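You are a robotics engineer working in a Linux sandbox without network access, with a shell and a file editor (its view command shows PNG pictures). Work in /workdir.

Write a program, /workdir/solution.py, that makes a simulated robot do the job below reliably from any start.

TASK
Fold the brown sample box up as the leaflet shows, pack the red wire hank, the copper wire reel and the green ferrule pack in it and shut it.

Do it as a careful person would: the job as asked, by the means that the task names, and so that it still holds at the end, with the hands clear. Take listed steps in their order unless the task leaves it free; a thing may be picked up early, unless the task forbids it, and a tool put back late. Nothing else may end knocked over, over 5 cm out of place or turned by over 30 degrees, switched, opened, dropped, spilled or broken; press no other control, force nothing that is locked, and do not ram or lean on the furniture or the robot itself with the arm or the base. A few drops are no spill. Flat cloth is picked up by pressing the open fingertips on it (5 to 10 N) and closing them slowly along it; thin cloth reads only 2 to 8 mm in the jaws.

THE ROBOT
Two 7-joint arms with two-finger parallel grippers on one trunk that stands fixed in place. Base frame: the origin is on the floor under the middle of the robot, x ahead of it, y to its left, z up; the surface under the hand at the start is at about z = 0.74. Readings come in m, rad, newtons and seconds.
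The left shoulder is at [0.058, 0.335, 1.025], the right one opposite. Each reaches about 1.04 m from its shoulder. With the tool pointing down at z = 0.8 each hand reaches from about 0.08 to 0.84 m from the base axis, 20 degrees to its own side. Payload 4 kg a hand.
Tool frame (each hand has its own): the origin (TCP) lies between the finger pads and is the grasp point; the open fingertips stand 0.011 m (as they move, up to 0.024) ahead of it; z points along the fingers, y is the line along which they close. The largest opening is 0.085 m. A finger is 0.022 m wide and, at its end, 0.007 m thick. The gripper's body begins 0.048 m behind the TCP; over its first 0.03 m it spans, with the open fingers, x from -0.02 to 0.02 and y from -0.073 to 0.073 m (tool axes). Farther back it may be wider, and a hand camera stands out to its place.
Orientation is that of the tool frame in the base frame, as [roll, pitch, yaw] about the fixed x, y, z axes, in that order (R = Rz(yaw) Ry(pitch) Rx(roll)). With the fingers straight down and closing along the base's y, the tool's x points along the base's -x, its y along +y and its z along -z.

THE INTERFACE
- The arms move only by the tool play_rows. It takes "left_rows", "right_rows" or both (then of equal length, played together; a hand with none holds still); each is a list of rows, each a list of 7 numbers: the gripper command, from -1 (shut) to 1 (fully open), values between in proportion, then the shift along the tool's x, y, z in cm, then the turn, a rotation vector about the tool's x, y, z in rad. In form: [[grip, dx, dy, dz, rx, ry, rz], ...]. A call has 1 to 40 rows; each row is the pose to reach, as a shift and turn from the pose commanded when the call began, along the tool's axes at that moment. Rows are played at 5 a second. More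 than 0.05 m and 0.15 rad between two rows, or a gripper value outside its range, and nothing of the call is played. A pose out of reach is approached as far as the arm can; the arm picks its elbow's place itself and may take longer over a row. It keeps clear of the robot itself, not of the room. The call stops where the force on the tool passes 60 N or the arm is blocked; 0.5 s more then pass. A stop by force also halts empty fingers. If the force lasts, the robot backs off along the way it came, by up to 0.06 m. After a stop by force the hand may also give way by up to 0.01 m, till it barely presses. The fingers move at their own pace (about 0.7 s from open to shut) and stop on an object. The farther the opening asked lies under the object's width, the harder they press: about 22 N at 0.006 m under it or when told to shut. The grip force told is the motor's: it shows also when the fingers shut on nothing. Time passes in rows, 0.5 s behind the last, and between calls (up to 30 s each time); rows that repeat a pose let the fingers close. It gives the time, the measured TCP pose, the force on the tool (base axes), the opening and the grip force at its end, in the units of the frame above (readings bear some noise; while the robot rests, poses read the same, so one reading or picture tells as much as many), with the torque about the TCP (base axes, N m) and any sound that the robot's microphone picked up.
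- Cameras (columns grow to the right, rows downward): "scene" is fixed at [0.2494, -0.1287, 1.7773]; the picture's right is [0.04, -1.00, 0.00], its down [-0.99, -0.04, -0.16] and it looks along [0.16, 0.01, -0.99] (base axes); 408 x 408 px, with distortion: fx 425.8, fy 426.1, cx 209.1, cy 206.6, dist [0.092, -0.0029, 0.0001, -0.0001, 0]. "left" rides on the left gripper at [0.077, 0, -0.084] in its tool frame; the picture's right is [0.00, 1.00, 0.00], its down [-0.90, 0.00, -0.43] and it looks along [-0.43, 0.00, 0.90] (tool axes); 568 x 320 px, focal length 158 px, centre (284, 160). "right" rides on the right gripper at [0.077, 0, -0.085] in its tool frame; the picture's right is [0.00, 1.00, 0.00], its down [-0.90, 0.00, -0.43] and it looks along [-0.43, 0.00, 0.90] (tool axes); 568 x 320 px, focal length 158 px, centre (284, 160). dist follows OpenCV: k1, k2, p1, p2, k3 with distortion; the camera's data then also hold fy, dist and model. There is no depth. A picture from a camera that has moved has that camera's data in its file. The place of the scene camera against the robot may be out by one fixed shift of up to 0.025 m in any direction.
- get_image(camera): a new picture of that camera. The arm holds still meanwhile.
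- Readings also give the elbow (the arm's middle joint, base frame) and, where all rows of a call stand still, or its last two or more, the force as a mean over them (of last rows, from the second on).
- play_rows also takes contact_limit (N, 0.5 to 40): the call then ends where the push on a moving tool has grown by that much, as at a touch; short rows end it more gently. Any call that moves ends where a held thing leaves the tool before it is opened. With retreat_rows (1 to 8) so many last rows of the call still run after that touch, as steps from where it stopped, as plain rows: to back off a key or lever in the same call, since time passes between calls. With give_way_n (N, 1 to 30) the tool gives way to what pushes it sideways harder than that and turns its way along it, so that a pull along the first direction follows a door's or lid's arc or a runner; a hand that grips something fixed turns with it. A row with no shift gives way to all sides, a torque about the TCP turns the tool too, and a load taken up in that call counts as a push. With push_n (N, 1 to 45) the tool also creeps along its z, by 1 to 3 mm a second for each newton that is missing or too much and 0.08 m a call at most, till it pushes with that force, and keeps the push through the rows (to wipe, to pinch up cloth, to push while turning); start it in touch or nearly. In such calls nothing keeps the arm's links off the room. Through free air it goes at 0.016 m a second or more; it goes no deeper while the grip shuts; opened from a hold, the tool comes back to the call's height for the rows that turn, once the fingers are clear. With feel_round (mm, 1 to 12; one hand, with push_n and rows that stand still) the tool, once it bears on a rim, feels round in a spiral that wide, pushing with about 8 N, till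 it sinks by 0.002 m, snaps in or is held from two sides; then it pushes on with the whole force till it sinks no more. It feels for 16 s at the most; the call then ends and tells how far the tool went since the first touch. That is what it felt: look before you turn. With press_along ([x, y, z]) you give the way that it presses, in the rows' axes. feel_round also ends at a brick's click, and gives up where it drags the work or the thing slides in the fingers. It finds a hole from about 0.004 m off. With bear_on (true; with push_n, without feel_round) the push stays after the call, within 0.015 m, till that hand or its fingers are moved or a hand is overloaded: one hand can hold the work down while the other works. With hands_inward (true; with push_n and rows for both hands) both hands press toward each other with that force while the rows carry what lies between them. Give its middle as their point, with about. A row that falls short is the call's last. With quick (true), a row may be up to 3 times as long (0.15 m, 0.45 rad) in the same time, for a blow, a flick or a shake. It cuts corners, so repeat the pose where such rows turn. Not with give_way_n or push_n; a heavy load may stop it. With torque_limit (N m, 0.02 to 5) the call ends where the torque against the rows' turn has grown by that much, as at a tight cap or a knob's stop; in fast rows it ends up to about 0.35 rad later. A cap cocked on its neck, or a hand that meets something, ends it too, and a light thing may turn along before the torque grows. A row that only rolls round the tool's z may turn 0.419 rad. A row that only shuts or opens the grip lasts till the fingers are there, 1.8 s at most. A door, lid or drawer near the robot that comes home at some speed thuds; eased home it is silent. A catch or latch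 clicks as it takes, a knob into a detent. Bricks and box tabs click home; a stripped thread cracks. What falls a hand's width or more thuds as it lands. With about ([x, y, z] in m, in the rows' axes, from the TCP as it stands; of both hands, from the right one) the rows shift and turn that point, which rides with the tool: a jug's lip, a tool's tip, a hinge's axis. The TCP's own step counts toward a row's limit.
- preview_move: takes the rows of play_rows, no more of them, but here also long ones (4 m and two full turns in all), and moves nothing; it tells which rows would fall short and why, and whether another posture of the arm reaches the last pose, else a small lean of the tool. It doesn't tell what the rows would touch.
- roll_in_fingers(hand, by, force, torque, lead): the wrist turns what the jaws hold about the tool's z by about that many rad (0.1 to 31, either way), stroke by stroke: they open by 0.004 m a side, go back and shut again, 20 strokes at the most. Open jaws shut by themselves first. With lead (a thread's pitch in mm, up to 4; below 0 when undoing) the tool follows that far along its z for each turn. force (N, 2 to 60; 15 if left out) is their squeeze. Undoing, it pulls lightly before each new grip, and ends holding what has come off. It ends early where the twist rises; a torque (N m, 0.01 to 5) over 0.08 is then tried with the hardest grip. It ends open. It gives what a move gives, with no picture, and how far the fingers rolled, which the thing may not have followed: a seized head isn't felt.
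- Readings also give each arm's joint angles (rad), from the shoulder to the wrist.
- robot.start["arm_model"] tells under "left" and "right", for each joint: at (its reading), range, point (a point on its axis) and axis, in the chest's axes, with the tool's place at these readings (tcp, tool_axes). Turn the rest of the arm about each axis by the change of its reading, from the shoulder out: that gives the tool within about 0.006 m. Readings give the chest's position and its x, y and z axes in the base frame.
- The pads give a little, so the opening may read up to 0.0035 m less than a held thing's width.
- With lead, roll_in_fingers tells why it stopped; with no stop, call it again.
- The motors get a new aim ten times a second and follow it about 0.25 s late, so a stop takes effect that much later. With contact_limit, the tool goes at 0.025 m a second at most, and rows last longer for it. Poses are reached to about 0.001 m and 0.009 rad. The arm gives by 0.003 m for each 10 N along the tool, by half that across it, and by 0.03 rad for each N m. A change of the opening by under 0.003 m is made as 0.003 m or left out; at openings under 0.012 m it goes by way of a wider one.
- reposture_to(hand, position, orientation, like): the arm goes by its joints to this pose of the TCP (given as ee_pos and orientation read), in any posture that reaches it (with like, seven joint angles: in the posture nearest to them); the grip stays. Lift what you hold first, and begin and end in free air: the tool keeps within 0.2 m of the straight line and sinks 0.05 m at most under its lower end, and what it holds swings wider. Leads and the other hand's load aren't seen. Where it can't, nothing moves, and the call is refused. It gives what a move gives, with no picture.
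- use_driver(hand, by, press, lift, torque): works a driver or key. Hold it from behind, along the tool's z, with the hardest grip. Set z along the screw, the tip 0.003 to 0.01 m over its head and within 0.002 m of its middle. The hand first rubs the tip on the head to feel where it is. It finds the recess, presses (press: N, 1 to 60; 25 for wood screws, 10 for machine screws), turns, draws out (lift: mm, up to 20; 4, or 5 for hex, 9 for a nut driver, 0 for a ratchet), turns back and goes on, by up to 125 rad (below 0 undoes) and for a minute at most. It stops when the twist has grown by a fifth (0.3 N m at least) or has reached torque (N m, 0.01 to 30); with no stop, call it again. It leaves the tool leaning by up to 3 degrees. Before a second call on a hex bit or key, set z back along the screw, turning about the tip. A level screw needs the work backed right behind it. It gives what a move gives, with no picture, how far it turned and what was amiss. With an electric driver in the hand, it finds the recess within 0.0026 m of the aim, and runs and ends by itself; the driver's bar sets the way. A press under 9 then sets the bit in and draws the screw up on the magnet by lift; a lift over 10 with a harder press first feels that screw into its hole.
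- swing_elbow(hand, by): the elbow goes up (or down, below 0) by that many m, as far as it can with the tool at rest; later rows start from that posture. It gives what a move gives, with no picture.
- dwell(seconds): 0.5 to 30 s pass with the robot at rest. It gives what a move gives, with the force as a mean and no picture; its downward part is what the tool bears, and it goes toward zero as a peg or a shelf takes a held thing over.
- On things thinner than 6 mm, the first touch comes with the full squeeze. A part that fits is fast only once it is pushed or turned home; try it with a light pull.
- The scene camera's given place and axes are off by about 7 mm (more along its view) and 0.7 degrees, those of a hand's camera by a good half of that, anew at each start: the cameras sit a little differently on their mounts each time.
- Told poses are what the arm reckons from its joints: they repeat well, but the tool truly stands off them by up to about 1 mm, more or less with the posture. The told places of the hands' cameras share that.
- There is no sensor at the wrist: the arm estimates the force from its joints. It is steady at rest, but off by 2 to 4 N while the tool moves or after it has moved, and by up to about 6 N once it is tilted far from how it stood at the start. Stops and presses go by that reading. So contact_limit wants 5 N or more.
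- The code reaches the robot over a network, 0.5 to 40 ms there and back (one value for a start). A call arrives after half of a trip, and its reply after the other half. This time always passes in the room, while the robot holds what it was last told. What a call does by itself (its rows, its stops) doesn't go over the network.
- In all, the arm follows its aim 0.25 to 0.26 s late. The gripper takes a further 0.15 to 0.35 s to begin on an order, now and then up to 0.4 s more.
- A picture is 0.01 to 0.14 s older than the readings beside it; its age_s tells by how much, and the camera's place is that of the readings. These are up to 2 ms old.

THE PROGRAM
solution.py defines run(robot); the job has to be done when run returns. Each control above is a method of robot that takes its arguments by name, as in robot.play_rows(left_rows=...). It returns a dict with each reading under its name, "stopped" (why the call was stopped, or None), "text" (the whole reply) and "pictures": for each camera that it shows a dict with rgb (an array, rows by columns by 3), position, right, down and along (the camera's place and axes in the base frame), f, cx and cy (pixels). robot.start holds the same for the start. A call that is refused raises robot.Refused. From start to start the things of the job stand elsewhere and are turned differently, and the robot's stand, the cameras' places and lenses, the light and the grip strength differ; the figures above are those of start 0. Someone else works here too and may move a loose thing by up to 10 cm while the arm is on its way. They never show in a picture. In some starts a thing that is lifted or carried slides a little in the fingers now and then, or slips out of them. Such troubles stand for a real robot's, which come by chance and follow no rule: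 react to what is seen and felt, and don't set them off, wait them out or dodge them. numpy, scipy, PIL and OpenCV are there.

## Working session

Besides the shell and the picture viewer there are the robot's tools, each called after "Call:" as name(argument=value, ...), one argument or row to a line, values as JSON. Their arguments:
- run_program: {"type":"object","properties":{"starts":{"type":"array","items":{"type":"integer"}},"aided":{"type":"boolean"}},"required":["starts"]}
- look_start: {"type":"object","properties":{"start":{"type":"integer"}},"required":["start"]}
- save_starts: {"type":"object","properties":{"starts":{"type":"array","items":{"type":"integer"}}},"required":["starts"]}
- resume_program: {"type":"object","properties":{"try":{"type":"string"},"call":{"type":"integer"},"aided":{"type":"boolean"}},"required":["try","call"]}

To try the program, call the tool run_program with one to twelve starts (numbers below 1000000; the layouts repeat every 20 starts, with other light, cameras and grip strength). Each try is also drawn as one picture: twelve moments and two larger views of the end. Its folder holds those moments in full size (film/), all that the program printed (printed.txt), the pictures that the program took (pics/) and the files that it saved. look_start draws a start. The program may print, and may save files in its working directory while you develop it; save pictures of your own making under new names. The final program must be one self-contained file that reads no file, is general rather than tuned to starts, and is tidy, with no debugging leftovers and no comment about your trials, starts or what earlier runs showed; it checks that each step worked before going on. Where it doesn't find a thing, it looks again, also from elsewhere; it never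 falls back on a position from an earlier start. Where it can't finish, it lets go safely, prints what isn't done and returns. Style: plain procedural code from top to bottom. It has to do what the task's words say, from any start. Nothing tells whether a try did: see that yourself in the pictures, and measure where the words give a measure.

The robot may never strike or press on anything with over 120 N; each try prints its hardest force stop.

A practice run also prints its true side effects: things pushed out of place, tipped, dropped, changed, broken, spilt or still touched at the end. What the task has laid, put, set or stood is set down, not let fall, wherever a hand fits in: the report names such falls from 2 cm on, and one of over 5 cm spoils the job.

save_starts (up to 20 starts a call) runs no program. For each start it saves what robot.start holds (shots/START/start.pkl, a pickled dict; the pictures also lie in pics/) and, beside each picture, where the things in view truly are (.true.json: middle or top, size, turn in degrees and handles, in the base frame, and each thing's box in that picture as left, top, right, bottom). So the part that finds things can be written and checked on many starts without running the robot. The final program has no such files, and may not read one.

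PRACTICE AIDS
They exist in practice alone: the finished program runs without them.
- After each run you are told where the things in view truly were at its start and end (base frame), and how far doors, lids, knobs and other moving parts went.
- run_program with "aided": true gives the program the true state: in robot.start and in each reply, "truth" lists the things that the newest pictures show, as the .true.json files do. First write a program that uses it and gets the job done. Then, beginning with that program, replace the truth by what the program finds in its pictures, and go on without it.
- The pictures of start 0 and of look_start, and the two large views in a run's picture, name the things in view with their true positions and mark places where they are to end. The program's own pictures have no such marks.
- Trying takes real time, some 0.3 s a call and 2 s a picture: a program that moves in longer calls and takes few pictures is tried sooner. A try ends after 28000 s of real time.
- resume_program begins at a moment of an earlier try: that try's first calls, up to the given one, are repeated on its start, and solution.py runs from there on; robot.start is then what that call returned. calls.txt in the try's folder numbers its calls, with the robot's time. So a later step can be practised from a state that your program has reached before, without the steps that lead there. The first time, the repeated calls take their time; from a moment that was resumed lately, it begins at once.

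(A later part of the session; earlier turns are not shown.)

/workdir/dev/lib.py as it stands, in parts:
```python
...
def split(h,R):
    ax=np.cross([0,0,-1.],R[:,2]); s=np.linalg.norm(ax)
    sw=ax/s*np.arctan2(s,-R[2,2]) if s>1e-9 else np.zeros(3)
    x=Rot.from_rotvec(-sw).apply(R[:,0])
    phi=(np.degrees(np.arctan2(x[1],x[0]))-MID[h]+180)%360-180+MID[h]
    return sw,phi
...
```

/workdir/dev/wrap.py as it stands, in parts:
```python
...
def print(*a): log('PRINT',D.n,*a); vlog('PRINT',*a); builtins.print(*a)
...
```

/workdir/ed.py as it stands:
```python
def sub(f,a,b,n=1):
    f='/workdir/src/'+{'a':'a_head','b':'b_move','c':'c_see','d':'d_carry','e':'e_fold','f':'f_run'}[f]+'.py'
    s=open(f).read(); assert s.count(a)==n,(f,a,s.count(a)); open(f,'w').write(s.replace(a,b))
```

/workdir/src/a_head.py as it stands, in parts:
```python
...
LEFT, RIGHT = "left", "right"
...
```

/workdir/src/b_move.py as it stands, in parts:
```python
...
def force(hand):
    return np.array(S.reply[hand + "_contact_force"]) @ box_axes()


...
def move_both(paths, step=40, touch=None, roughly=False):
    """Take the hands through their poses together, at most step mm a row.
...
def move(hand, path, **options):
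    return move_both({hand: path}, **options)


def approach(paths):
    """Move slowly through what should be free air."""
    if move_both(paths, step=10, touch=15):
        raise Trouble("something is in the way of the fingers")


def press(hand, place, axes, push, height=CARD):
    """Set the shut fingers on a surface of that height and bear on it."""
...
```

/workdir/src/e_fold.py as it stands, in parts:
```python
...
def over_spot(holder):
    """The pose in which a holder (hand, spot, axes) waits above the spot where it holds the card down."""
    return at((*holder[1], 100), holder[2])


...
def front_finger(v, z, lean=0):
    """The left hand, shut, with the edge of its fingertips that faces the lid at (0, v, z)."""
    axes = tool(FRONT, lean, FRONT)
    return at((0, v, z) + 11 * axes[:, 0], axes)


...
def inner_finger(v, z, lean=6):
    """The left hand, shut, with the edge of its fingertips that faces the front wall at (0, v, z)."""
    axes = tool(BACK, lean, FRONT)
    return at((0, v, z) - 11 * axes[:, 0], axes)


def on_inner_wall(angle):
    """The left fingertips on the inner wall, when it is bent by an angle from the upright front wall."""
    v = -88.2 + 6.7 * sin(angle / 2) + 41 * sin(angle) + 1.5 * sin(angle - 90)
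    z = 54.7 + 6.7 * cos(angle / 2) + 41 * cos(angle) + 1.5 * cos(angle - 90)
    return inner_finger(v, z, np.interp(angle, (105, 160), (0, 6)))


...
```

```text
truly, at the start (base frame, m): brown sample box middle [0.445, -0.031, 0.741], turned -171.0 degrees; red wire hank middle [0.537, 0.301, 0.749], turned 172.0 degrees; brown sample box inside top [0.445, -0.032, 0.743], turned -171.0 degrees; copper wire reel middle [0.572, 0.396, 0.75], turned 82.0 degrees; green ferrule pack middle [0.39, 0.302, 0.75], turned -33.0 degrees; brown sample box right side middle [0.338, -0.047, 0.741], turned to -0.0 degrees (shut 90.0, open 0.0); brown sample box right front ear middle [0.321, 0.064, 0.741], turned to -0.0 degrees (shut 90.0, open 0.0); brown sample box front wall middle [0.428, 0.081, 0.741], turned to -0.0 degrees (shut 90.0, open 0.0); brown sample box wall top middle [0.423, 0.111, 0.741], turned to -0.0 degrees (shut 90.0, open 0.0); brown sample box inner wall middle [0.419, 0.14, 0.741], turned to -0.0 degrees (shut 90.0, open 0.0); brown sample box right back ear middle [0.355, -0.158, 0.741], turned to 0.0 degrees (shut 90.0, open 0.0); brown sample box left side middle [0.552, -0.015, 0.741], turned to -0.0 degrees (shut 90.0, open 0.0); brown sample box left front ear middle [0.535, 0.097, 0.741], turned to -0.0 degrees (shut 90.0, open 0.0); brown sample box back wall middle [0.461, -0.143, 0.741], turned to -0.0 degrees (shut 90.0, open 0.0); brown sample box left back ear middle [0.568, -0.126, 0.741], turned to 0.0 degrees (shut 90.0, open 0.0); brown sample box right lid wing middle [0.382, -0.268, 0.741], turned to 0.0 degrees (shut 90.0, open 0.0)
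truly, at the end (base frame, m): brown sample box middle [0.437, -0.052, 0.741], turned -176.0 degrees; brown sample box wall top middle [0.432, 0.031, 0.795], turned to 89.5 degrees (shut 90.0, open 0.0); brown sample box lid middle [0.438, -0.059, 0.794], turned to 92.4 degrees (shut 90.0, open 0.0); brown sample box lid flap middle [0.433, 0.023, 0.772], turned to 87.3 degrees (shut 90.0, open 0.0); brown sample box front wall middle [0.432, 0.035, 0.768], turned to 89.5 degrees (shut 90.0, open 0.0); brown sample box back wall middle [0.443, -0.14, 0.768], turned to 87.6 degrees (shut 90.0, open 0.0); brown sample box left side middle [0.519, -0.047, 0.768], turned to 90.0 degrees (shut 90.0, open 0.0); brown sample box right side middle [0.356, -0.057, 0.768], turned to 90.0 degrees (shut 90.0, open 0.0); leaflet middle [0.765, -0.147, 0.873], turned -102.0 degrees
truly, parts that move: brown sample box right side turns from 90 (shut) to 0 (open) degrees: -0 at the start, -0 to 154.8 on the way, 90 at the end; brown sample box right front ear turns from 90 (shut) to 0 (open) degrees: -0 at the start, -58.4 to 157 on the way, 89.6 at the end; brown sample box front wall turns from 90 (shut) to 0 (open) degrees: -0 at the start, -0.1 to 90.9 on the way, 89.5 at the end; brown sample box wall top turns from 90 (shut) to 0 (open) degrees: -0 at the start, -0 to 97.3 on the way, 89.5 at the end; brown sample box inner wall turns from 90 (shut) to 0 (open) degrees: -0 at the start, -0 to 109.1 on the way, 89.8 at the end; brown sample box right back ear turns from 90 (shut) to 0 (open) degrees: 0 at the start, -58.3 to 155.3 on the way, 89.5 at the end; brown sample box left side turns from 90 (shut) to 0 (open) degrees: -0 at the start, -0 to 156 on the way, 90 at the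 end; brown sample box left front ear turns from 90 (shut) to 0 (open) degrees: -0 at the start, -61.9 to 158.3 on the way, 89.6 at the end
Trying again: the copper wire reel is not in the fingers
The box is folded, packed and shut.

start 61: the program ran to its end; ended at 961 s after 444 calls; force stops 0; side effects: none; picture: runs/052_start61/film.png
truly, at the start (base frame, m): brown sample box middle [0.432, -0.232, 0.741], turned -154.0 degrees; red wire hank middle [0.536, 0.187, 0.749], turned -108.0 degrees; brown sample box inside top [0.432, -0.233, 0.743], turned -154.0 degrees; copper wire reel middle [0.385, 0.072, 0.75], turned 21.0 degrees; green ferrule pack middle [0.582, 0.018, 0.75], turned 175.0 degrees; brown sample box left side middle [0.529, -0.185, 0.741], turned to -0.0 degrees (shut 90.0, open 0.0); brown sample box back wall middle [0.481, -0.334, 0.741], turned to -0.0 degrees (shut 90.0, open 0.0); brown sample box left back ear middle [0.578, -0.287, 0.741], turned to 0.0 degrees (shut 90.0, open 0.0); brown sample box left front ear middle [0.48, -0.084, 0.741], turned to -0.0 degrees (shut 90.0, open 0.0); brown sample box right side middle [0.334, -0.278, 0.741], turned to -0.0 degrees (shut 90.0, open 0.0); brown sample box front wall middle [0.383, -0.13, 0.741], turned to -0.0 degrees (shut 90.0, open 0.0); brown sample box right back ear middle [0.383, -0.38, 0.741], turned to 0.0 degrees (shut 90.0, open 0.0); brown sample box wall top middle [0.37, -0.103, 0.741], turned to -0.0 degrees (shut 90.0, open 0.0); brown sample box lid middle [0.527, -0.431, 0.741], turned to 0.0 degrees (shut 90.0, open 0.0); brown sample box left lid wing middle [0.617, -0.392, 0.741], turned to 0.0 degrees (shut 90.0, open 0.0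); brown sample box inner wall middle [0.357, -0.076, 0.741], turned to -0.0 degrees (shut 90.0, open 0.0)
truly, at the end (base frame, m): brown sample box wall top middle [0.435, 0.015, 0.795], turned to 89.7 degrees (shut 90.0, open 0.0); brown sample box lid middle [0.438, -0.075, 0.794], turned to 92.4 degrees (shut 90.0, open 0.0); brown sample box lid flap middle [0.435, 0.007, 0.772], turned to 87.3 degrees (shut 90.0, open 0.0); brown sample box front wall middle [0.434, 0.019, 0.768], turned to 89.5 degrees (shut 90.0, open 0.0); brown sample box inner wall middle [0.435, 0.011, 0.768], turned to 89.5 degrees (shut 90.0, open 0.0); brown sample box back wall middle [0.441, -0.156, 0.768], turned to 87.7 degrees (shut 90.0, open 0.0); brown sample box right lid wing middle [0.362, -0.075, 0.774], turned to 94.2 degrees (shut 90.0, open 0.0); brown sample box right side middle [0.356, -0.071, 0.768], turned to 89.9 degrees (shut 90.0, open 0.0); brown sample box left side middle [0.519, -0.065, 0.768], turned to 89.9 degrees (shut 90.0, open 0.0); leaflet middle [0.799, -0.314, 0.873], turned -108.0 degrees
truly, parts that move: brown sample box left side turns from 90 (shut) to 0 (open) degrees: -0 at the start, -0 to 157 on the way, 89.9 at the end; brown sample box back wall turns from 90 (shut) to 0 (open) degrees: -0 at the start, -0.1 to 90.5 on the way, 87.7 at the end; brown sample box left back ear turns from 90 (shut) to 0 (open) degrees: 0 at the start, -65.1 to 155.6 on the way, 89.9 at the end; brown sample box left front ear turns from 90 (shut) to 0 (open) degrees: -0 at the start, -65.2 to 159 on the way, 89.6 at the end; brown sample box right side turns from 90 (shut) to 0 (open) degrees: -0 at the start, -0 to 156.3 on the way, 89.9 at the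 end; brown sample box front wall turns from 90 (shut) to 0 (open) degrees: -0 at the start, -0.1 to 90.9 on the way, 89.5 at the end; brown sample box right back ear turns from 90 (shut) to 0 (open) degrees: 0 at the start, -63.4 to 156.8 on the way, 89.9 at the end; brown sample box wall top turns from 90 (shut) to 0 (open) degrees: -0 at the start, -0.7 to 97.1 on the way, 89.7 at the end
The box is folded, packed and shut.

start 53: the program ran to its end; ended at 969 s after 518 calls; force stops 0; side effects: none; picture: runs/052_start53/film.png
truly, at the start (base frame, m): brown sample box middle [0.38, -0.164, 0.741], turned 175.0 degrees; red wire hank middle [0.638, 0.118, 0.749], turned 32.0 degrees; brown sample box inside top [0.379, -0.166, 0.743], turned 175.0 degrees; copper wire reel middle [0.512, 0.056, 0.75], turned 87.0 degrees; green ferrule pack middle [0.472, 0.15, 0.75], turned 172.0 degrees; brown sample box left back ear middle [0.477, -0.286, 0.741], turned to 0.0 degrees (shut 90.0, open 0.0); brown sample box left lid wing middle [0.457, -0.396, 0.741], turned to 0.0 degrees (shut 90.0, open 0.0); brown sample box back wall middle [0.37, -0.277, 0.741], turned to -0.0 degrees (shut 90.0, open 0.0); brown sample box left side middle [0.487, -0.174, 0.741], turned to -0.0 degrees (shut 90.0, open 0.0); brown sample box lid middle [0.36, -0.385, 0.741], turned to 0.0 degrees (shut 90.0, open 0.0); leaflet middle [0.767, -0.301, 0.873], turned -78.0 degrees; brown sample box right back ear middle [0.262, -0.267, 0.741], turned to 0.0 degrees (shut 90.0, open 0.0); brown sample box lid flap middle [0.351, -0.487, 0.741], turned to 0.0 degrees (shut 90.0, open 0.0); brown sample box left front ear middle [0.497, -0.061, 0.741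], turned to -0.0 degrees (shut 90.0, open 0.0); brown sample box right lid wing middle [0.263, -0.379, 0.741], turned to 0.0 degrees (shut 90.0, open 0.0); brown sample box inner wall middle [0.395, 0.008, 0.741], turned to -0.0 degrees (shut 90.0, open 0.0)
truly, at the end (base frame, m): brown sample box middle [0.432, -0.063, 0.741], turned 179.0 degrees; red wire hank middle [0.648, 0.11, 0.749], turned 59.0 degrees; brown sample box inside top [0.432, -0.065, 0.743], turned 179.0 degrees; copper wire reel middle [0.636, 0.068, 0.768], turned 87.0 degrees; green ferrule pack middle [0.472, 0.248, 0.75], turned 171.0 degrees; brown sample box wall top middle [0.434, 0.021, 0.795], turned to 89.4 degrees (shut 90.0, open 0.0); brown sample box right side middle [0.351, -0.061, 0.768], turned to 89.9 degrees (shut 90.0, open 0.0); brown sample box lid flap middle [0.426, -0.343, 0.858], turned to 66.7 degrees (shut 90.0, open 0.0); brown sample box right back ear middle [0.378, -0.143, 0.768], turned to 93.5 degrees (shut 90.0, open 0.0); brown sample box inner wall middle [0.434, 0.017, 0.768], turned to 89.8 degrees (shut 90.0, open 0.0); brown sample box front wall middle [0.434, 0.024, 0.768], turned to 89.5 degrees (shut 90.0, open 0.0); brown sample box left side middle [0.514, -0.065, 0.768], turned to 89.9 degrees (shut 90.0, open 0.0); brown sample box left lid wing middle [0.503, -0.266, 0.821], turned to 94.4 degrees (shut 90.0, open 0.0); brown sample box right lid wing middle [0.352, -0.263, 0.821], turned to 93.6 degrees (shut 90.0, open 0.0); brown sample box left back ear middle [0.483, -0.147, 0.768], turned to 91.4 degrees (shut 90.0, open 0.0); brown sample box back wall middle [0.43, -0.173, 0.754], turned to 27.0 degrees (shut 90.0, open 0.0)
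truly, parts that move: brown sample box left back ear turns from 90 (shut) to 0 (open) degrees: 0 at the start, -63.2 to 155.4 on the way, 91.4 at the end; brown sample box left lid wing turns from 90 (shut) to 0 (open) degrees: 0 at the start, 0 to 159.1 on the way, 94.4 at the end; brown sample box back wall turns from 90 (shut) to 0 (open) degrees: -0 at the start, -0.1 to 83.4 on the way, 27 at the end; brown sample box left side turns from 90 (shut) to 0 (open) degrees: -0 at the start, -0 to 156.4 on the way, 89.9 at the end; brown sample box lid turns from 90 (shut) to 0 (open) degrees: 0 at the start, -1.3 to 0.2 on the way, -1.3 at the end; brown sample box right back ear turns from 90 (shut) to 0 (open) degrees: 0 at the start, -66.6 to 158.5 on the way, 93.5 at the end; brown sample box lid flap turns from 90 (shut) to 0 (open) degrees: 0 at the start, 0 to 114.4 on the way, 66.7 at the end; brown sample box left front ear turns from 90 (shut) to 0 (open) degrees: -0 at the start, -63.2 to 156.8 on the way, 89.6 at the end
Trying again: stopped in row 1 (left hand): the held thing left the tool; the commanded pose is now the measured one
Trying again: the red wire hank is not where it was
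Trying again: the red wire hank is not where it was
Trying again: the red wire hank is not where it was
Trying again: the red wire hank is not where it was
Trying again: the red wire hank is not where it was
Trying again: the red wire hank is not where it was
Trying again: the red wire hank is not where it was
Trying again: the red wire hank is not where it was
Trying again: the red wire hank is not where it was
Trying again: the red wire hank is not where it was
Trying again: the red wire hank is not where it was
Trying again: the red wire hank is not where it was
Not done: packing the three things, and the steps after it.
```

```bash
cd /workdir; ./ls_ 052 | grep -v "greerr\|rederr\|out of reach" | cut -c1-170 | awk '!s[substr($0,1,14) substr($0,22,40)]++ || /^##|END|hold/' | head -120
```

```text
## 052_start40
   box TEXT hold [87.6, 92.4, 87.3] -> [87.6, 92.4, 87.3]
  looks [1, 7, 4, 1, 1, 3, 3, 1] first s+92 s-90 e++93 e-+93 e+-92 e--93 back36 flap26 w+94 w-94
   END 444 w-=94 w+=94 flap=87 red[-1,45,12] cop[36,-19,13] gre[-32,-22,13]
## 052_start42
   things TEXT 301 carry:862 stopped in row 4 (left hand): the held thing left the tool; the commanded pose is now the measured one
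   things PRINT 301 Trying again: stopped in row 4 (left hand): the held thing left the tool; the commanded pose is now the measured one
   things look(1s) n=309 q=[0.99, 0.99] box [425.3 -71.7 176.8] err [ 0. 0.5 -0.1] missing ['red']
   things PRINT 342 Trying again: the copper wire reel is not in the fingers
   things look(1s) n=350 q=[0.99, 0.99] box [425.5 -71.7 176.7] err [ 0.2 0.5 -0.2] missing ['cop']
   things TEXT 367 carry:863 stopped in row 6 (left hand): the held thing left the tool; the commanded pose is now the measured one
   things PRINT 367 Trying again: stopped in row 6 (left hand): the held thing left the tool; the commanded pose is now the measured one
   things look(1s) n=375 q=[0.99, 1.0] box [425.4 -71.7 176.7] err [ 0.2 0.5 -0.2] missing ['cop']
   box TEXT hold [87.7, 92.3, 87.4] -> [87.7, 92.3, 87.4]
  looks [1, 3, 4, 1, 1, 3, 6, 1] first s+91 s-93 e++94 e-+93 e+-91 e--95 back35 flap26 w+94 w-95
   END 458 w-=95 w+=94 flap=87 red[1,45,12] cop[34,-18,13] gre[-34,-22,13]
## 052_start43
   box TEXT hold [87.6, 92.4, 87.3] -> [87.6, 92.4, 87.3]
  looks [1, 7, 4, 1, 1, 3, 3, 1] first s+92 s-92 e++94 e-+92 e+-93 e--94 back34 flap26 w+94 w-96
   END 445 w+=94 w-=96 flap=87 red[0,45,12] cop[36,-18,13] gre[-32,-23,13]
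## 052_start44
   things TEXT 357 carry:863 stopped in row 7 (left hand): the held thing left the tool; the commanded pose is now the measured one
   things PRINT 357 Trying again: stopped in row 7 (left hand): the held thing left the tool; the commanded pose is now the measured one
   things TEXT 376 carry:863 stopped in row 10 (left hand): the held thing left the tool; the commanded pose is now the measured one
   things PRINT 376 Trying again: stopped in row 10 (left hand): the held thing left the tool; the commanded pose is now the measured one
   box TEXT hold [87.8, 92.3, 87.5] -> [87.8, 92.3, 87.5]
  looks [1, 7, 4, 1, 1, 3, 5, 1] first s+91 s-93 e++94 e-+92 e+-93 e--93 back36 flap25 w+94 w-95
   END 479 w+=94 w-=95 red[0,44,12] cop[35,-20,13] gre[-32,-23,13]
## 052_start45
   sides look(1s) n=98 q=[0.77, 0.84] box [445. -71.6 175.1] err [-0.9 -1.2 -0.2]
   sides look(1s) n=122 q=[0.79, 0.84] box [444.8 -69.1 176.1] err [-0.5 -0. -0.1] s+=94/92 e+-=-31/-32 e++=-32/-32
   lid look(1s) n=343 q=[1.0, 0.99] box [447.8 -64. 174.9] err [ 0.6 1.9 -0.2] w-=95/94
   things TEXT 376 carry:863 stopped in row 14 (left hand): the held thing left the tool; the commanded pose is now the measured one
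   things PRINT 376 Trying again: stopped in row 14 (left hand): the held thing left the tool; the commanded pose is now the measured one
   things TEXT dragged red [ -77.6 -105.8] to [-107.5 -108.7] (array([-102. , -108.3, 19. ]), -3.0)
   things carried red (444, -111) (array([116.1, 141.9, 19. ]), -3.0)
   box TEXT hold [87.6, 92.4, 87.3] -> [87.6, 92.4, 87.3]
  looks [1, 8, 4, 1, 1, 3, 5, 1] first s+92 s-90 e++93 e-+94 e+-94 e--93 back35 flap26 w+94 w-94
   END 494 w-=94 w+=94 flap=87 red[-1,44,22] cop[37,-20,13] gre[-35,-23,13]
## 052_start46
   things TEXT 362 carry:863 stopped in row 13 (left hand): the held thing left the tool; the commanded pose is now the measured one
   things PRINT 362 Trying again: stopped in row 13 (left hand): the held thing left the tool; the commanded pose is now the measured one
   things TEXT 381 carry:863 stopped in row 15 (left hand): the held thing left the tool; the commanded pose is now the measured one
   things PRINT 381 Trying again: stopped in row 15 (left hand): the held thing left the tool; the commanded pose is now the measured one
   things TEXT dragged cop [-50.2 -12.4] to [-11.2 -21.6] (array([-14.1, -22.4, 13. ]), 79.0)
   things carried cop (354, 20) (array([50.2, 1.8, 13. ]), 79.0)
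   box TEXT hold [87.6, 92.6, 87.0] -> [87.6, 92.6, 87.0]
  looks [1, 6, 4, 1, 1, 3, 6, 1] first s+92 s-93 e++92 e-+93 e+-94 e--93 back35 flap24 w+94 w-96
   END 480 lid=93 w-=96 w+=94 flap=87 red[-1,44,12] cop[36,-20,13] gre[-34,-23,13]
## 052_start47
   sides look(1s) n=42 q=[1.0, 1.0] box [520.6 -58. 176.7] err [ 6.9 -9.1 6. ]
   front_wall PRINT 199 Trying again: something is in the way of the fingers
   front_wall PRINT 215 Trying again: something is in the way of the fingers
   front_wall PRINT 231 Trying again: something is in the way of the fingers
   front_wall PRINT 247 Trying again: something is in the way of the fingers
   front_wall PRINT 255 Not done: locking the front wall, and the steps after it.
  looks [1, 4, 4, 5] first s+92 s-87 e++94 e-+93 e+-93 e--92
   END 256 back=0 w-=0 lid=-0 inner=107 e++=94 top=70 w+=0 flap=-0 red[-206,-237,9] cop[88,-405,10] gre[20,-338,10]
## 052_start48
   sides look(1s) n=68 q=[0.98, 0.99] box [432.6 -67.3 181.1] err [-2. 2.8 2. ]
   box TEXT hold [87.7, 92.3, 87.4] -> [87.7, 92.3, 87.4]
  looks [1, 6, 4, 1, 1, 3, 3, 1] first s+91 s-90 e++94 e-+92 e+-93 e--92 back36 flap24 w+94 w-94
   END 429 w-=94 w+=94 flap=87 red[-1,45,12] cop[34,-19,13] gre[-34,-22,13]
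## 052_start53
   sides TEXT 23 carry:863 stopped in row 1 (left hand): the held thing left the tool; the commanded pose is now the measured one
   sides PRINT 23 Trying again: stopped in row 1 (left hand): the held thing left the tool; the commanded pose is now the measured one
   sides look(1s) n=31 q=[0.99, 0.99] box [ 378.7 -165.8 175. ] err [-0.7 -0.1 -0.1] missing ['red']
   sides look(1s) n=45 q=[0.99, 0.99] box [ 378.9 -165.6 175. ] err [-0.5 0.1 -0.1] missing ['red']
   sides look(1s) n=60 q=[0.98, 0.98] box [ 378.8 -165.7 175. ] err [-0.6 0. -0. ] missing ['red']
   sides look(1s) n=71 q=[0.99, 0.98] box [422.8 -85.5 177.6] err [-0.1 -0.4 0.2] coperr[13. -3.]
   sides look(1s) n=82 q=[1.0, 1.0] box [430.5 -68.3 179.2] err [-0.3 -0.2 -0.2] coperr[13. -3.]
   sides look(1s) n=106 q=[0.98, 0.98] box [430. -68.3 180.3] err [-0.7 -0.2 0. ] s+=94/93 e+-=-35/-36 e++=-36/-36 coperr[13. -3.]
   sides look(1s) n=130 q=[0.98, 0.98] box [429.7 -67.7 179.5] err [-0.1 -0.5 0. ] s-=91/91 e--=-29/-31 e-+=-30/-31 coperr[15. -3.]
   ears look(1s) n=142 q=[0.99, 0.99] box [430.5 -67.9 179.4] err [ 0.3 -0.2 0.1] s+=91/90 e++=92/94 coperr[15. -3.]
   ears look(1s) n=178 q=[0.99, 0.99] box [431.6 -67.8 179. ] err [ 0.2 -0. -0.1] e--=93/93 coperr[14. -3.]
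   front_wall look(2s) n=231 q=[1.0, 1.0] box [431.6 -65. 179.1] err [-0.1 -0.1 0. ] front=91/90 top=95/90 inner=93/90 e+-=92/90 e--=93/90 coperr[14. -3.]
   things PRINT 353 Trying again: the red wire hank is not where it was
   things PRINT 517 Not done: packing the three things, and the steps after it.
  looks [1, 7, 4, 1, 1, 3, 12] first s+93 s-91 e++94 e-+92 e+-93 e--93 back35 flap25 w+94 w-94
   END 518 w-=94 back=27 lid=-1 e++=94 flap=67 w+=94 red[-212,-179,9] cop[-201,-137,28] gre[-32,-313,10]
## 052_start54
   back_wall look(2s) n=265 q=[0.99, 0.99] box [414.8 -48.5 182.5] err [ 0. -1.4 0.1] back=37/35 flap=26/25 coperr[-3. -6.]
   lid look(1s) n=296 q=[0.99, 0.99] box [415.7 -47.9 182.2] err [-0.1 -0.6 0.1] back=33/32 w+=95/93 coperr[-3. -6.]
   lid look(1s) n=327 q=[1.0, 1.0] box [416.5 -48.3 182. ] err [-0.4 -1. 0.1] w-=96/95 coperr[-3. -6.]
   lid look(1s) n=351 q=[0.99, 0.99] box [416.7 -47.8 182. ] err [-0.3 -0.6 0.1] back=30/29 flap=71/66 coperr[-3. -6.]
   box TEXT hold [87.6, 92.5, 87.3] -> [87.6, 92.5, 87.3]
  looks [1, 7, 4, 1, 1, 3, 3, 1] first s+92 s-93 e++92 e-+93 e+-94 e--94 back35 flap25 w+93 w-95
   END 443 w-=94 w+=93 flap=87 red[-1,46,12] cop[33,-18,13] gre[-33,-22,13]
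## 052_start59
   sides look(1s) n=75 q=[0.99, 0.99] box [438. -58. 183.9] err [-0.1 -1.8 -0.1] s-=90/91 e--=-29/-29 e-+=-28/-29
   things look(1s) n=340 q=[1.0, 1.0] box [437.4 -54.8 183.5] err [-0.2 -0.9 -0.1] missing ['cop']
   box TEXT hold [87.6, 92.4, 87.3] -> [87.6, 92.4, 87.3]
  looks [1, 3, 4, 1, 1, 3, 4, 1] first s+91 s-91 e++92 e-+91 e+-93 e--94 back36 flap23 w+94 w-95
   END 424 w+=94 flap=87 w-=95 red[0,45,12] cop[36,-18,13] gre[-31,-22,13]
## 052_start61
   box TEXT hold [87.7, 92.4, 87.3] -> [87.7, 92.4, 87.3]
  looks [1, 7, 4, 1, 1, 3, 3, 1] first s+92 s-92 e++92 e-+92 e+-93 e--94 back35 flap26 w+94 w-93
   END 444 w-=93 w+=94 flap=87 red[0,46,12] cop[33,-19,13] gre[-33,-22,13]
```

```bash
cd /workdir && grep -n "=====" runs/052_start47/log.txt; grep -A12 "===== fold_front" runs/052_start47/log.txt | cut -c1-220; n=$(grep "===== fold_front" runs/052_start47/log.txt | awk '{print $4}'); ./vb 052_47 $n $((n+75))
```

```text
1:===== get_bearings call 0 t 0.0
3:===== fold_sides call 15 t None
10:===== fold_ears call 90 t None
15:===== fold_front_wall call 138 t None
===== fold_front_wall call 138 t None
look(2s) n=191 q=[1.0, 1.0] box [519.9 -54.2 176.7] err [-0.1 -1.1 -0. ]  front=90/90 top=90/70 inner=93/108 e+-=93/90 e--=95/90
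PRINT 199 Trying again: something is in the way of the fingers
look(2s) n=207 q=[1.0, 1.0] box [520.3 -53.9 176.7] err [ 0.2 -0.8 -0.1]  top=94/70
PRINT 215 Trying again: something is in the way of the fingers
look(2s) n=223 q=[1.0, 1.0] box [520.7 -53.3 176.7] err [ 0.4 -1.  -0.2] 
PRINT 231 Trying again: something is in the way of the fingers
look(2s) n=239 q=[1.0, 1.0] box [521.3 -52.9 176.8] err [ 0.4 -1.3  0.2]  top=97/70 inner=89/107
PRINT 247 Trying again: something is in the way of the fingers
look(2s) n=255 q=[1.0, 1.0] box [521.4 -52.  176.8] err [ 0.3 -1.   0. ] 
PRINT 255 Not done: locking the front wall, and the steps after it.
END 256 486.4 {'e-+': 92.5, 'back': 0.1, 's-': 88.5, 'w-': 0.1, 'lid': -0.1, 'e+-': 89.6, 'inner': 106.6, 'e++': 93.5, 'top': 69.9, 'front': 89.7, 'w+': 0.0, 'flap': -0.0, 'e--': 89.6, 's+': 89.8}
    red [-205.6 -237.     9. ]
139 raise_front_wall:1099 l [0.4 -176.4 92.5] F[0.6 -0.4 0.4] w59.1 r [-0.1 41.8 100.3] F[-0.8 2.1 0.8] w0.0 
140 pry_up:989 l [0.3 -177.1 11.5] F[-0.8 -0.7 2.6] w59.1 
141 pry_up:990 l [-0.2 -176.3 3.2] F[1.1 0.8 2.6] w59.1 stopped in row 7 (left hand): the force on the tool changed by as much as was asked
148 pry_up:1001 l [-0.4 -174.2 2.8] F[0.4 -1.6 4.6] w59.9 
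149 pry_up:1002 l [-0. -169.1 2.7] F[-0.6 -8.2 5.9] w61.3 r [0.4 42.2 5.3] F[1.7 8.1 33.1] w0.0 
150 pry_up:1005 l [-0. -168.7 2.4] F[0.6 -12.4 5.8] w61.9 r [0.3 42.2 5.3] F[2.3 10.7 33.6] w0.0 
151 pry_up:1006 l [0. -144.4 46.6] F[-0.4 -9.1 8.9] w61.6 inner=44 top=15
152 pry_up:1009 l [-0.3 -163.9 23.6] F[1.5 -11.4 5.9] w61.6 inner=23 top=4
153 pry_up:1010 l [0.9 -176.7 5.5] F[-0.9 -0.3 2.8] w58.8 inner=19
154 raise_front_wall:1101 l [-0.3 -240.7 72.3] F[-0.5 -0.5 0.8] w59.1 
155 raise_front_wall:1105 l [-0.4 -221.3 65.2] F[-0.8 1.2 2.4] w0.0 
156 raise_front_wall:1106 l [0.1 -220.8 5.3] F[-1.7 0.7 2.5] w0.0 
157 raise_front_wall:1109 l [0.1 -77.8 87.8] F[-1.4 -1.9 2.7] w0.0 inner=30 top=11 front=91
158 raise_front_wall:1110 
159 raise_front_wall:1111 l [-0.2 -205.9 34.8] F[-1.5 -1.1 1.9] w0.0 inner=19 top=5 front=50
160 roll_inner_wall:1116 l [-0.7 -195.3 8.5] F[-1.1 0.4 1.] w0.0 
161 roll_inner_wall:1118 l [-0.7 -102.5 41.7] F[0.6 -4.6 2.1] w0.0 front=90
162 roll_inner_wall:1122 l [-0.7 -101.1 69.7] F[-0.7 -1.8 2.3] w0.0 front=88
163 roll_inner_wall:1125 l [-1.4 -83.2 59.] F[-0.2 -6. 9.8] w0.0 top=56 inner=33 front=91 e--=104 e+-=104
164 roll_inner_wall:1129 l [-1.6 -82.7 58.3] F[1.6 -5.8 13.4] w0.0 top=62 inner=29
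165 roll_inner_wall:1129 l [-1.7 -82.5 57.9] F[2.2 -5.9 15.1] w0.0 top=65 inner=26
166 roll_inner_wall:1130 l [0.3 -33. 42.6] F[-2.1 1. 5.2] w0.0 inner=37 top=73 e+-=94 e--=94
167 roll_inner_wall:1131 l [0.1 -52.9 16.9] F[0.6 2.6 1.1] w0.0 inner=63 top=90 front=88 e+-=90 e--=90
168 push_inner_wall:1136 l [0.1 -53.7 6.] F[-1.2 1.4 0.3] w0.0 top=96 s-=90
169 push_inner_wall:1138 r [-0.4 40.3 5.4] F[3. 8.1 37.1] w0.0 
170 push_inner_wall:1143 l [0. -55.5 6.5] F[-1.8 4.7 1.] w0.0 r [-0.4 40.2 5.5] F[1.6 4.1 37.8] w0.0 inner=64
171 push_inner_wall:1143 l [0.5 -56.7 8.4] F[-2.9 9.5 1.7] w0.0 r [-0.4 39.9 5.5] F[1.1 0.9 37.2] w0.0 
172 push_inner_wall:1143 l [0.4 -60.8 10.9] F[-0.1 10.5 0.8] w0.0 r [-0.3 39.7 5.7] F[0.4 -4. 36.4] w0.0 inner=77 top=87
173 push_inner_wall:1143 l [0.4 -64.3 13.1] F[0. 13.2 2.7] w0.0 r [-0.4 39.5 5.7] F[0.7 -4.1 36.2] w0.0 inner=89 top=79
174 push_inner_wall:1143 l [0.3 -67. 14.3] F[-0.1 15. 2.] w0.0 r [-0.2 39.3 5.7] F[0.1 -7.1 35.7] w0.0 inner=96 top=75
175 push_inner_wall:1143 l [0.2 -73.1 15.3] F[-1.4 13.5 4.3] w0.0 r [-0.3 39. 5.5] F[-0.5 -9.4 34.5] w0.0 inner=109 top=70
176 push_inner_wall:1148 l [-0.1 -72.5 11.5] F[-1.3 -0.3 1.8] w0.0 r [-0.4 38.8 5.3] F[2.6 7.2 38.4] w0.0 
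177 push_inner_wall:1149 l [0.2 -53.9 79.7] F[-0.5 0.2 2.] w0.0 
178 seat_tabs:1155 l [0.8 -86.9 74.4] F[-0.9 -0.1 1.6] w0.0 
185 seat_tabs:1157 
186 lift:349 l [-0.6 -88.6 117.2] F[-1.1 0.3 -0.5] w0.0 
187 lift:349 r [0.2 39.3 125.2] F[-0.2 1.1 -1.] w0.0 
192 fold_front:1168 l [-1.1 -29.5 106.9] F[0. -8.8 1.8] w0.0 r [-0.3 46. 99.] F[-2. 10.2 0.4] w0.0 
199 fold_front:1170 l [-1.9 -26.1 25.9] F[-1.5 -0.2 1.5] w0.0 stopped in row 10 (left hand): the force on the tool changed by as much as was asked (hand on the other arm); 
200 back_off:373 l [-2.3 -26.2 26.1] F[-0.6 -0.4 1.8] w0.0 
201 back_off:379 l [-2.3 -22.4 85.8] F[-0.2 -1.4 1.2] w0.0 
202 back_off:373 r [-0.3 41.8 6.4] F[0.6 0.1 3.8] w0.0 
203 back_off:379 r [0.4 64.3 61.2] F[-0.6 -0. 0.4] w0.0 
208 fold_front:1168 l [-1.5 -27.7 108.] F[0.9 -11.2 1.5] w0.0 r [-1.2 45.4 98.8] F[-0.2 9.3 -0.1] w0.0 
```

```bash
cd /workdir && cat > t8.py <<'E'
import sys,glob,re,os
for d in sorted(sum((glob.glob(f'runs/{p}*') for p in sys.argv[1:]),[])):
    out=[]
    if not os.path.exists(d+'/verbose.txt'): continue
    for l in open(d+'/verbose.txt'):
        if 'push_inner_wall' in l[:60] or 'seat_tabs' in l[:60]:
            v=[[float(x) for x in m.split()] for m in re.findall(r'\[(.*?)\]',l)]
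            c='C'*l.count('click')
            if len(v)==4 and 'push_inner' in l[:40]: out.append(f'{v[2][1]-v[0][1]:.1f}/{v[1][1]:.0f}{c}')
            elif c: out.append(('seat' if 'seat' in l[:60] else 'out')+c)
    print(d[5:].replace('_start','_'),*out[3:])
E
python3 t8.py 042 045 051 052
```

```text
042_21 101.8/17 105.6/19 111.3/18 112.8/24 117.9/26 125.1/26 129.8/26 134.8/27 132.2/-1 101.6/1 106.2/2 111.0/3 111.8/8 110.8/-1
042_23 103.8/15 107.7/16 113.4/16 113.3/23 111.7/-0 seatCC
042_25 100.9/13 104.4/14 108.5/16 112.2/18 112.2/24 111.0/-1 seatCC
042_27 103.1/13 105.4/18 109.5/18 114.1/18 114.4/25 113.4/1 seatCC
042_34 106.0/16 113.3/15 113.3/20 112.1/-0 seatCC
042_39 101.6/16 104.9/18 111.3/16 111.4/23 109.5/2 seatCC
045_22 102.8/16 106.0/16 109.3/19 113.4/21 111.6/-0 seatCC
045_24 101.2/15 103.8/18 107.9/20 112.1/22 110.3/-0 seatCC
045_26 104.1/14 108.2/16 112.3/18 111.4/1CC
045_28 102.7/12 106.0/15 111.9/12 110.2/-2 seatCC
045_29 104.4/15 108.2/19 113.8/16 113.3/3CC
045_41 103.7/16 106.3/17 112.1/16 111.0/1CC
051_30 101.8/14 105.4/17 108.9/20 113.3/18 112.3/1 seatCC
051_31 102.7/14 105.6/16 109.1/18 114.4/19 113.4/0CC
051_32 101.6/18 104.3/19 107.9/20 112.6/20 110.4/2CC
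051_33 100.3/15 103.9/16 107.4/18 111.9/20 110.0/-0 seatCC
051_35 101.5/16 104.8/18 108.4/20 112.9/22 111.8/1 seatCC
051_36 101.3/14 103.1/18 107.9/19 111.7/20 110.9/2 seatCC
051_37 102.9/17 106.9/19 112.1/18 111.1/-1CC
051_38 102.5/16 106.9/17 112.3/16 111.6/1CC
052_40 100.9/15 104.9/15 110.3/14 111.8/19 110.3/-0 seatCC
052_42 102.3/16 106.1/18 111.9/16 111.3/1CC
052_43 102.0/15 105.0/18 108.9/20 112.6/22 111.8/1CC
052_44 102.7/14 106.9/14 111.9/14 110.9/-1CC
052_45 102.3/16 104.2/19 108.3/21 113.4/22 111.9/2CC
052_46 103.1/14 107.3/14 112.0/15 111.6/1CC
052_47 103.8/13 106.3/15 112.1/14 111.3/-0
052_48 103.1/13 106.8/16 112.1/12 111.3/-2CC
052_53 103.6/14 106.4/18 111.6/18 110.8/-0CC
052_54 101.4/15 104.6/17 108.1/19 113.0/18 111.6/2 seatCC
052_59 102.6/15 106.3/18 110.5/19 113.2/23 112.0/1 seatCC
052_61 101.4/15 106.1/14 111.9/15 110.6/0CC
```

```bash
cd /workdir && python3 - <<'E'
from ed import sub
sub('e','''    move(LEFT, [front_finger(-68, 57), front_finger(-55, 57), front_finger(-35, 55), on_inner_wall(115)], step=6)
    move(LEFT, [on_inner_wall(angle) for angle in (120, 130, 140, 150, 158)], step=10)
''','''    move(LEFT, [front_finger(-68, 57), front_finger(-55, 57), front_finger(-35, 55), on_inner_wall(115)], step=6)
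''')
sub('e','''    move(LEFT, [inner_finger(-64, 10), inner_finger(-65, 8)], step=4)
''','''    move(LEFT, [on_inner_wall(angle) for angle in (120, 130, 140, 150, 158)], step=10)
    move(LEFT, [inner_finger(-64, 10), inner_finger(-65, 8)], step=4)
''')
sub('e','''        if force(LEFT)[1] - unloaded > 28 or tip(RIGHT)[1] - tip(LEFT)[1] > 110.7:
            break
''','''        push, spread = force(LEFT)[1] - unloaded, tip(RIGHT)[1] - tip(LEFT)[1]
        if push > 28 or spread > (110.7 if push > 18 else 115):
            break
''')
sub('e','''        ready = front_finger(-195, 130, 25) if bend < 135 else inner_finger(-35, 110)
        move_both({RIGHT: over_spot(holder), LEFT: ready})
        press(*holder, 33)
        approach({LEFT: front_finger(-195, 40, 25) if bend < 135 else inner_finger(-35, 12)})
''','''        move_both({RIGHT: over_spot(holder), LEFT: front_finger(-195, 130, 25)})
        press(*holder, 33)
        approach({LEFT: front_finger(-195, 40, 25) if bend < 135 else [inner_finger(-55, 100, 0), on_inner_wall(115)]})
''')
E
cat > dev/short.py <<'E'

import inspect
_piw=push_inner_wall
_lim=[LIM]
def push_inner_wall():
    if not _lim: return _piw()
    lim=_lim.pop(); global tip
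    real=tip
    def fake(hand):
        t=real(hand)
        return t+(0,115-lim,0) if hand==RIGHT and sys._getframe(1).f_code.co_name=='push_inner_wall' else t
    tip=fake
    try: _piw()
    finally: tip=real
import sys
E
sed 's/LIM/104/' dev/short.py > dev/short1.py; ./mk from=052_47:fold_front_wall stop=fold_back_wall x=short1
```

```text
resume /workdir/runs/052_start47 call 138
```

Call:
resume_program(
  try="052_start47",
  call=138,
  aided=true,
)

```text
start 47: the program ran to its end; ended at 602 s after 200 calls; force stops 0; side effects: none; picture: runs/053_start47/film.png
truly, at the start (base frame, m): brown sample box middle [0.479, -0.018, 0.741], turned 171.0 degrees; red wire hank middle [0.74, 0.173, 0.749], turned 18.0 degrees; brown sample box inside top [0.478, -0.02, 0.743], turned 171.0 degrees; copper wire reel middle [0.456, 0.357, 0.75], turned -61.0 degrees; green ferrule pack middle [0.437, 0.241, 0.75], turned 76.0 degrees; brown sample box left back ear middle [0.569, -0.145, 0.741], turned to 0.0 degrees (shut 90.0, open 0.0); brown sample box back wall middle [0.462, -0.13, 0.741], turned to -0.0 degrees (shut 90.0, open 0.0); brown sample box left side middle [0.586, -0.034, 0.741], turned to -0.0 degrees (shut 90.0, open 0.0); brown sample box left lid wing middle [0.542, -0.255, 0.741], turned to 0.0 degrees (shut 90.0, open 0.0); brown sample box lid middle [0.446, -0.237, 0.741], turned to 0.0 degrees (shut 90.0, open 0.0); brown sample box right back ear middle [0.355, -0.113, 0.741], turned to 0.0 degrees (shut 90.0, open 0.0); brown sample box right lid wing middle [0.349, -0.226, 0.741], turned to 0.0 degrees (shut 90.0, open 0.0); brown sample box right side middle [0.372, -0.002, 0.741], turned to -0.0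 degrees (shut 90.0, open 0.0); brown sample box left front ear middle [0.602, 0.077, 0.741], turned to -0.0 degrees (shut 90.0, open 0.0); brown sample box lid flap middle [0.43, -0.339, 0.741], turned to 0.0 degrees (shut 90.0, open 0.0); brown sample box inner wall middle [0.504, 0.153, 0.741], turned to -0.0 degrees (shut 90.0, open 0.0)
truly, at the end (base frame, m): brown sample box middle [0.52, -0.053, 0.741], turned 177.0 degrees; red wire hank middle [0.74, 0.173, 0.749], turned 18.0 degrees; brown sample box inside top [0.519, -0.055, 0.743], turned 177.0 degrees; copper wire reel middle [0.456, 0.357, 0.75], turned -61.0 degrees; green ferrule pack middle [0.52, 0.287, 0.75], turned 76.0 degrees; brown sample box inner wall middle [0.525, 0.05, 0.797], turned to 52.6 degrees (shut 90.0, open 0.0); brown sample box wall top middle [0.526, 0.073, 0.78], turned to 54.1 degrees (shut 90.0, open 0.0); brown sample box left front ear middle [0.577, 0.026, 0.769], turned to 92.4 degrees (shut 90.0, open 0.0); brown sample box right front ear middle [0.472, 0.031, 0.768], turned to 93.2 degrees (shut 90.0, open 0.0); brown sample box front wall middle [0.525, 0.053, 0.759], turned to 41.2 degrees (shut 90.0, open 0.0); brown sample box lid middle [0.508, -0.274, 0.742], turned to -0.3 degrees (shut 90.0, open 0.0); brown sample box left side middle [0.602, -0.058, 0.768], turned to 88.1 degrees (shut 90.0, open 0.0); brown sample box right side middle [0.438, -0.049, 0.768], turned to 90.6 degrees (shut 90.0, open 0.0); brown sample box left back ear middle [0.568, -0.138, 0.769], turned to 92.4 degrees (shut 90.0, open 0.0); brown sample box right back ear middle [0.463, -0.132, 0.768], turned to 93.4 degrees (shut 90.0, open 0.0); brown sample box back wall middle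 [0.514, -0.166, 0.742], turned to 0.2 degrees (shut 90.0, open 0.0)
truly, parts that move: brown sample box left back ear turns from 90 (shut) to 0 (open) degrees: 0 at the start, -34.2 to 156.3 on the way, 92.4 at the end; brown sample box back wall turns from 90 (shut) to 0 (open) degrees: -0 at the start, -0.1 to 0.6 on the way, 0.2 at the end; brown sample box left side turns from 90 (shut) to 0 (open) degrees: -0 at the start, -0 to 148.4 on the way, 88.1 at the end; brown sample box left lid wing turns from 90 (shut) to 0 (open) degrees: 0 at the start, 0 to 0.1 on the way, 0.1 at the end; brown sample box lid turns from 90 (shut) to 0 (open) degrees: 0 at the start, -0.7 to 0.1 on the way, -0.3 at the end; brown sample box right back ear turns from 90 (shut) to 0 (open) degrees: 0 at the start, -63.9 to 157.7 on the way, 93.4 at the end; brown sample box right lid wing turns from 90 (shut) to 0 (open) degrees: 0 at the start, 0 to 0.1 on the way, 0 at the end; brown sample box right side turns from 90 (shut) to 0 (open) degrees: -0 at the start, -0 to 156.5 on the way, 90.6 at the end
Not done: locking the front wall, and the steps after it.
```

```bash
cd /workdir && ./lg 053 200; python3 t8.py 053; ./vb 053_47 168 260 "take_pic\|pictures_from\|rise:\|press:" | cut -c1-170
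```

```text
/workdir/runs/053_start47
===== fold_front_wall call 138 t 292.2
look(2s) n=190 q=[1.0, 0.99] box [519.3 -54.2 176.8] err [ 0. -1.2 -0.2] front=51/52 top=69/53 inner=25/53 s+=92/90 e+-=93/93 e++=92/94 s-=89/88 e--=95/92 e-+=92/93
look(2s) n=227 q=[0.98, 0.94] box [519.7 -54.6 176.8] err [ 0.3 -1.4 -0.1] front=41/41 top=61/54 inner=38/53
look(1s) n=263 q=[0.99, 0.99] box [519.6 -55.4 176.9] err [ 0.3 -1.2 -0. ] top=55/54 inner=48/53
look(2s) n=300 q=[0.95, 0.96] box [519.7 -55.6 176.9] err [ 0.1 -1. -0.2] top=62/54 inner=37/53
look(2s) n=337 q=[0.97, 0.94] box [519.5 -56.3 177. ] err [ 0.1 -1.3 0. ] 
PRINT 337 Not done: locking the front wall, and the steps after it.
END 338 602.2 {'inner': 52.6, 'e-+': 92.4, 'e++': 93.4, 'top': 54.1, 'front': 41.2, 'back': 0.2, 'e--': 92.4, 's+': 90.6, 'e+-': 93.2, 's-': 88.1, 'lid': -0.3}
 red [-208.1 -240.6 9. ]
 cop [ 85.2 -409.4 10. ]
 gre [ 17.6 -342.9 10. ]
053_47 103.1/15 107.2/14 106.5/-1 102.4/0 107.1/-0 111.9/-0 117.3/-1 116.4/-0 102.0/-0 107.0/0 112.5/-1 117.4/-1 116.4/-0 102.3/-1 107.4/-0 112.7/-1 118.0/-0 116.8/-2 102.6/0 107.8/-1 112.9/0 117.3/-1 116.7/-2
168 push_inner_wall:1136 l [-0.8 -54.5 7.5] F[-0.6 1.4 4.2] w0.0 inner=63 top=96 s-=90
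169 push_inner_wall:1138 r [-0.7 40.3 5.4] F[2.5 7.6 40.4] w0.0 
170 push_inner_wall:1143 l [-0. -56.2 7.9] F[-2.2 5.2 2.1] w0.0 r [-0.7 40.2 5.5] F[1.5 3.6 39.6] w0.0 
171 push_inner_wall:1143 l [0.4 -57. 9.] F[-2. 10.1 0.9] w0.0 r [-0.6 40.1 5.5] F[0.7 -1.1 38.7] w0.0 inner=64
172 push_inner_wall:1143 l [0.6 -61.9 12.5] F[0. 11.7 1.] w0.0 r [-0.6 39.7 5.7] F[0.6 -5.7 37.8] w0.0 inner=79 top=86
173 push_inner_wall:1143 l [0.9 -63.4 12.9] F[-2.6 14.6 -0.3] w0.0 r [-0.6 39.7 5.7] F[0. -7.1 37.2] w0.0 inner=84 top=82
174 push_inner_wall:1143 l [1. -67.6 14.5] F[-1.7 14.4 1.1] w0.0 r [-0.6 39.6 5.7] F[-0.5 -9.8 36.6] w0.0 inner=97 top=74
175 push_inner_wall:1149 l [0.5 -67. 11.9] F[-2. -1.3 -0.3] w0.0 r [-0.8 39.5 5.4] F[2.5 6.8 39.8] w0.0 
176 push_inner_wall:1150 l [0.1 -48.8 80.] F[-0.6 -1.1 -0.1] w0.0 inner=53 top=54 s-=88 front=52
177 seat_tabs:1156 l [0.1 -87.9 75.5] F[-0.5 -0.2 1.2] w0.0 
184 seat_tabs:1158 e+-=106 e--=105
185 lift:349 l [-0.9 -86.1 115.3] F[-1.3 0.8 0.6] w0.0 inner=53 s-=88 top=53 front=52 e--=92 e+-=93
186 lift:349 r [-0.6 40.3 125.2] F[-0.3 0.4 -0.5] w0.0 
191 fold_front:1168 l [-0.5 -206.2 124.6] F[-1.7 -0.4 0.2] w0.0 r [0. 42.9 100.] F[-0.3 0.3 0.1] w0.0 
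198 fold_front:1170 l [0. -206. 35.2] F[-2.1 0.2 2.2] w0.0 
199 roll_inner_wall:1116 l [0.1 -196.3 9.] F[-1.8 0.1 1.1] w0.0 
200 roll_inner_wall:1118 l [-0.3 -102.7 42.6] F[-0.8 -3.2 0.6] w0.0 front=89
201 roll_inner_wall:1125 l [-0.9 -81.7 56.2] F[-2.2 -1.9 3.7] w0.0 inner=57 top=60 front=64
202 roll_inner_wall:1129 l [-0.9 -82.3 54.9] F[-0.5 -3.2 11.2] w0.0 top=61 s-=90
203 roll_inner_wall:1129 l [-0.9 -82.3 54.8] F[0.1 -3.7 13.1] w0.0 
204 roll_inner_wall:1130 l [-0.3 -35.1 42.3] F[0.2 -2.1 -0.2] w0.0 inner=53 front=52 top=54 s-=88
205 push_inner_wall:1135 l [-0.6 -54.6 17.5] F[-0.8 -1.7 2.5] w0.0 
206 push_inner_wall:1136 l [-0.2 -55. 7.3] F[-0.4 -0.8 1.6] w0.0 
207 push_inner_wall:1138 r [-0.4 42. 5.3] F[3.9 3.8 40.] w0.0 
208 push_inner_wall:1143 l [-0.8 -60.4 8.] F[-0. 0.2 0.1] w0.0 r [-0.4 42. 5.3] F[3.5 -0.9 39.2] w0.0 
209 push_inner_wall:1143 l [-0.4 -65.1 8.3] F[-1. -0.4 0.2] w0.0 r [-0.4 42. 5.4] F[3.2 -2.4 38.9] w0.0 front=50
210 push_inner_wall:1143 l [-0.1 -69.8 10.3] F[-1.9 -0.2 -0.1] w0.0 r [-0.5 42.1 5.4] F[3.1 -2.3 38.9] w0.0 front=47 top=53
211 push_inner_wall:1143 l [-0.5 -75.2 11.5] F[-0.3 -0.9 2.2] w0.0 r [-0.5 42.1 5.4] F[3.1 -2.3 38.9] w0.0 front=44 inner=51
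212 push_inner_wall:1149 l [-1.4 -74.4 8.7] F[0.1 -0.4 2.4] w0.0 r [-0.6 42. 5.3] F[3.8 3.8 40.1] w0.0 
213 push_inner_wall:1150 l [-1.2 -56.8 77.3] F[-1. -1.7 1.] w0.0 
214 seat_tabs:1156 l [-0.3 -88.6 75.4] F[-0.5 -0.5 1.3] w0.0 
221 seat_tabs:1158 e+-=100 e--=103
222 lift:349 l [-0.8 -89.2 115.9] F[-0.7 -2.8 0.8] w0.0 inner=53 top=54 front=41 e--=92 e+-=93
223 lift:349 r [-0.4 42.8 125.2] F[-1. 0.9 -0.6] w0.0 
228 fold_front:1168 l [-0.5 -206.4 124.7] F[-1. -0.7 1.4] w0.0 r [0.2 41.6 99.6] F[-0.1 1.1 0.3] w0.0 
235 fold_front:1170 l [0.6 -206.2 34.6] F[-1.7 0.1 1.7] w0.0 
236 roll_inner_wall:1116 l [0.2 -196.5 8.6] F[-2.3 -1.3 2.2] w0.0 
237 roll_inner_wall:1118 l [-0.4 -102.5 42.6] F[-1.7 -3.3 0.1] w0.0 front=89
238 roll_inner_wall:1125 l [-0.4 -81.7 55.9] F[-1.7 -1.1 3.2] w0.0 inner=57 top=60 front=63
239 roll_inner_wall:1129 l [-0.7 -82.5 54.8] F[0.2 -1.6 12.1] w0.0 top=61 s-=90
240 roll_inner_wall:1130 l [-0.6 -34.5 42.] F[-0.4 -0.6 -0.3] w0.0 inner=53 front=52 top=54 s-=88
241 push_inner_wall:1135 l [-1.1 -54.6 16.8] F[-1.6 -1.5 1.9] w0.0 
242 push_inner_wall:1136 l [-0.5 -55. 6.7] F[-0.8 -2.1 2.3] w0.0 
243 push_inner_wall:1138 r [-0.3 42.3 5.6] F[3.4 2.6 37.2] w0.0 
244 push_inner_wall:1143 l [0.2 -59.7 8.3] F[-0.9 -0.2 1.] w0.0 r [-0.3 42.3 5.6] F[2.9 -2.1 36.6] w0.0 
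245 push_inner_wall:1143 l [-0. -64.7 9.2] F[-1.8 0. 1.8] w0.0 r [-0.3 42.3 5.6] F[3.1 -3.4 38.2] w0.0 front=50
246 push_inner_wall:1143 l [0.1 -70.1 9.9] F[-1.7 -1.1 0.2] w0.0 r [-0.3 42.4 5.7] F[2.2 -4.5 35.7] w0.0 front=46
247 push_inner_wall:1143 l [-0. -75. 10.9] F[-0.5 -0.7 0.] w0.0 r [-0.3 42.4 5.7] F[2.2 -4.4 35.9] w0.0 front=44 inner=51 top=52
248 push_inner_wall:1149 l [-0.4 -74. 8.2] F[-1.7 -0.3 1.5] w0.0 r [-0.4 42.4 5.6] F[3.6 2.4 37.6] w0.0 
249 push_inner_wall:1150 l [-0.5 -56.1 76.2] F[-1.1 -1.3 0.6] w0.0 
250 seat_tabs:1156 l [0.4 -88. 75.4] F[-1.6 -0.9 0.9] w0.0 
257 seat_tabs:1158 e+-=99 e--=102
258 lift:349 l [0.6 -89.2 116.2] F[-2.4 -1.4 1.5] w0.0 inner=53 top=54 front=41 e+-=93 e--=92
259 lift:349 r [-0.2 43.5 125.4] F[-0.5 1. 0.9] w0.0 
```

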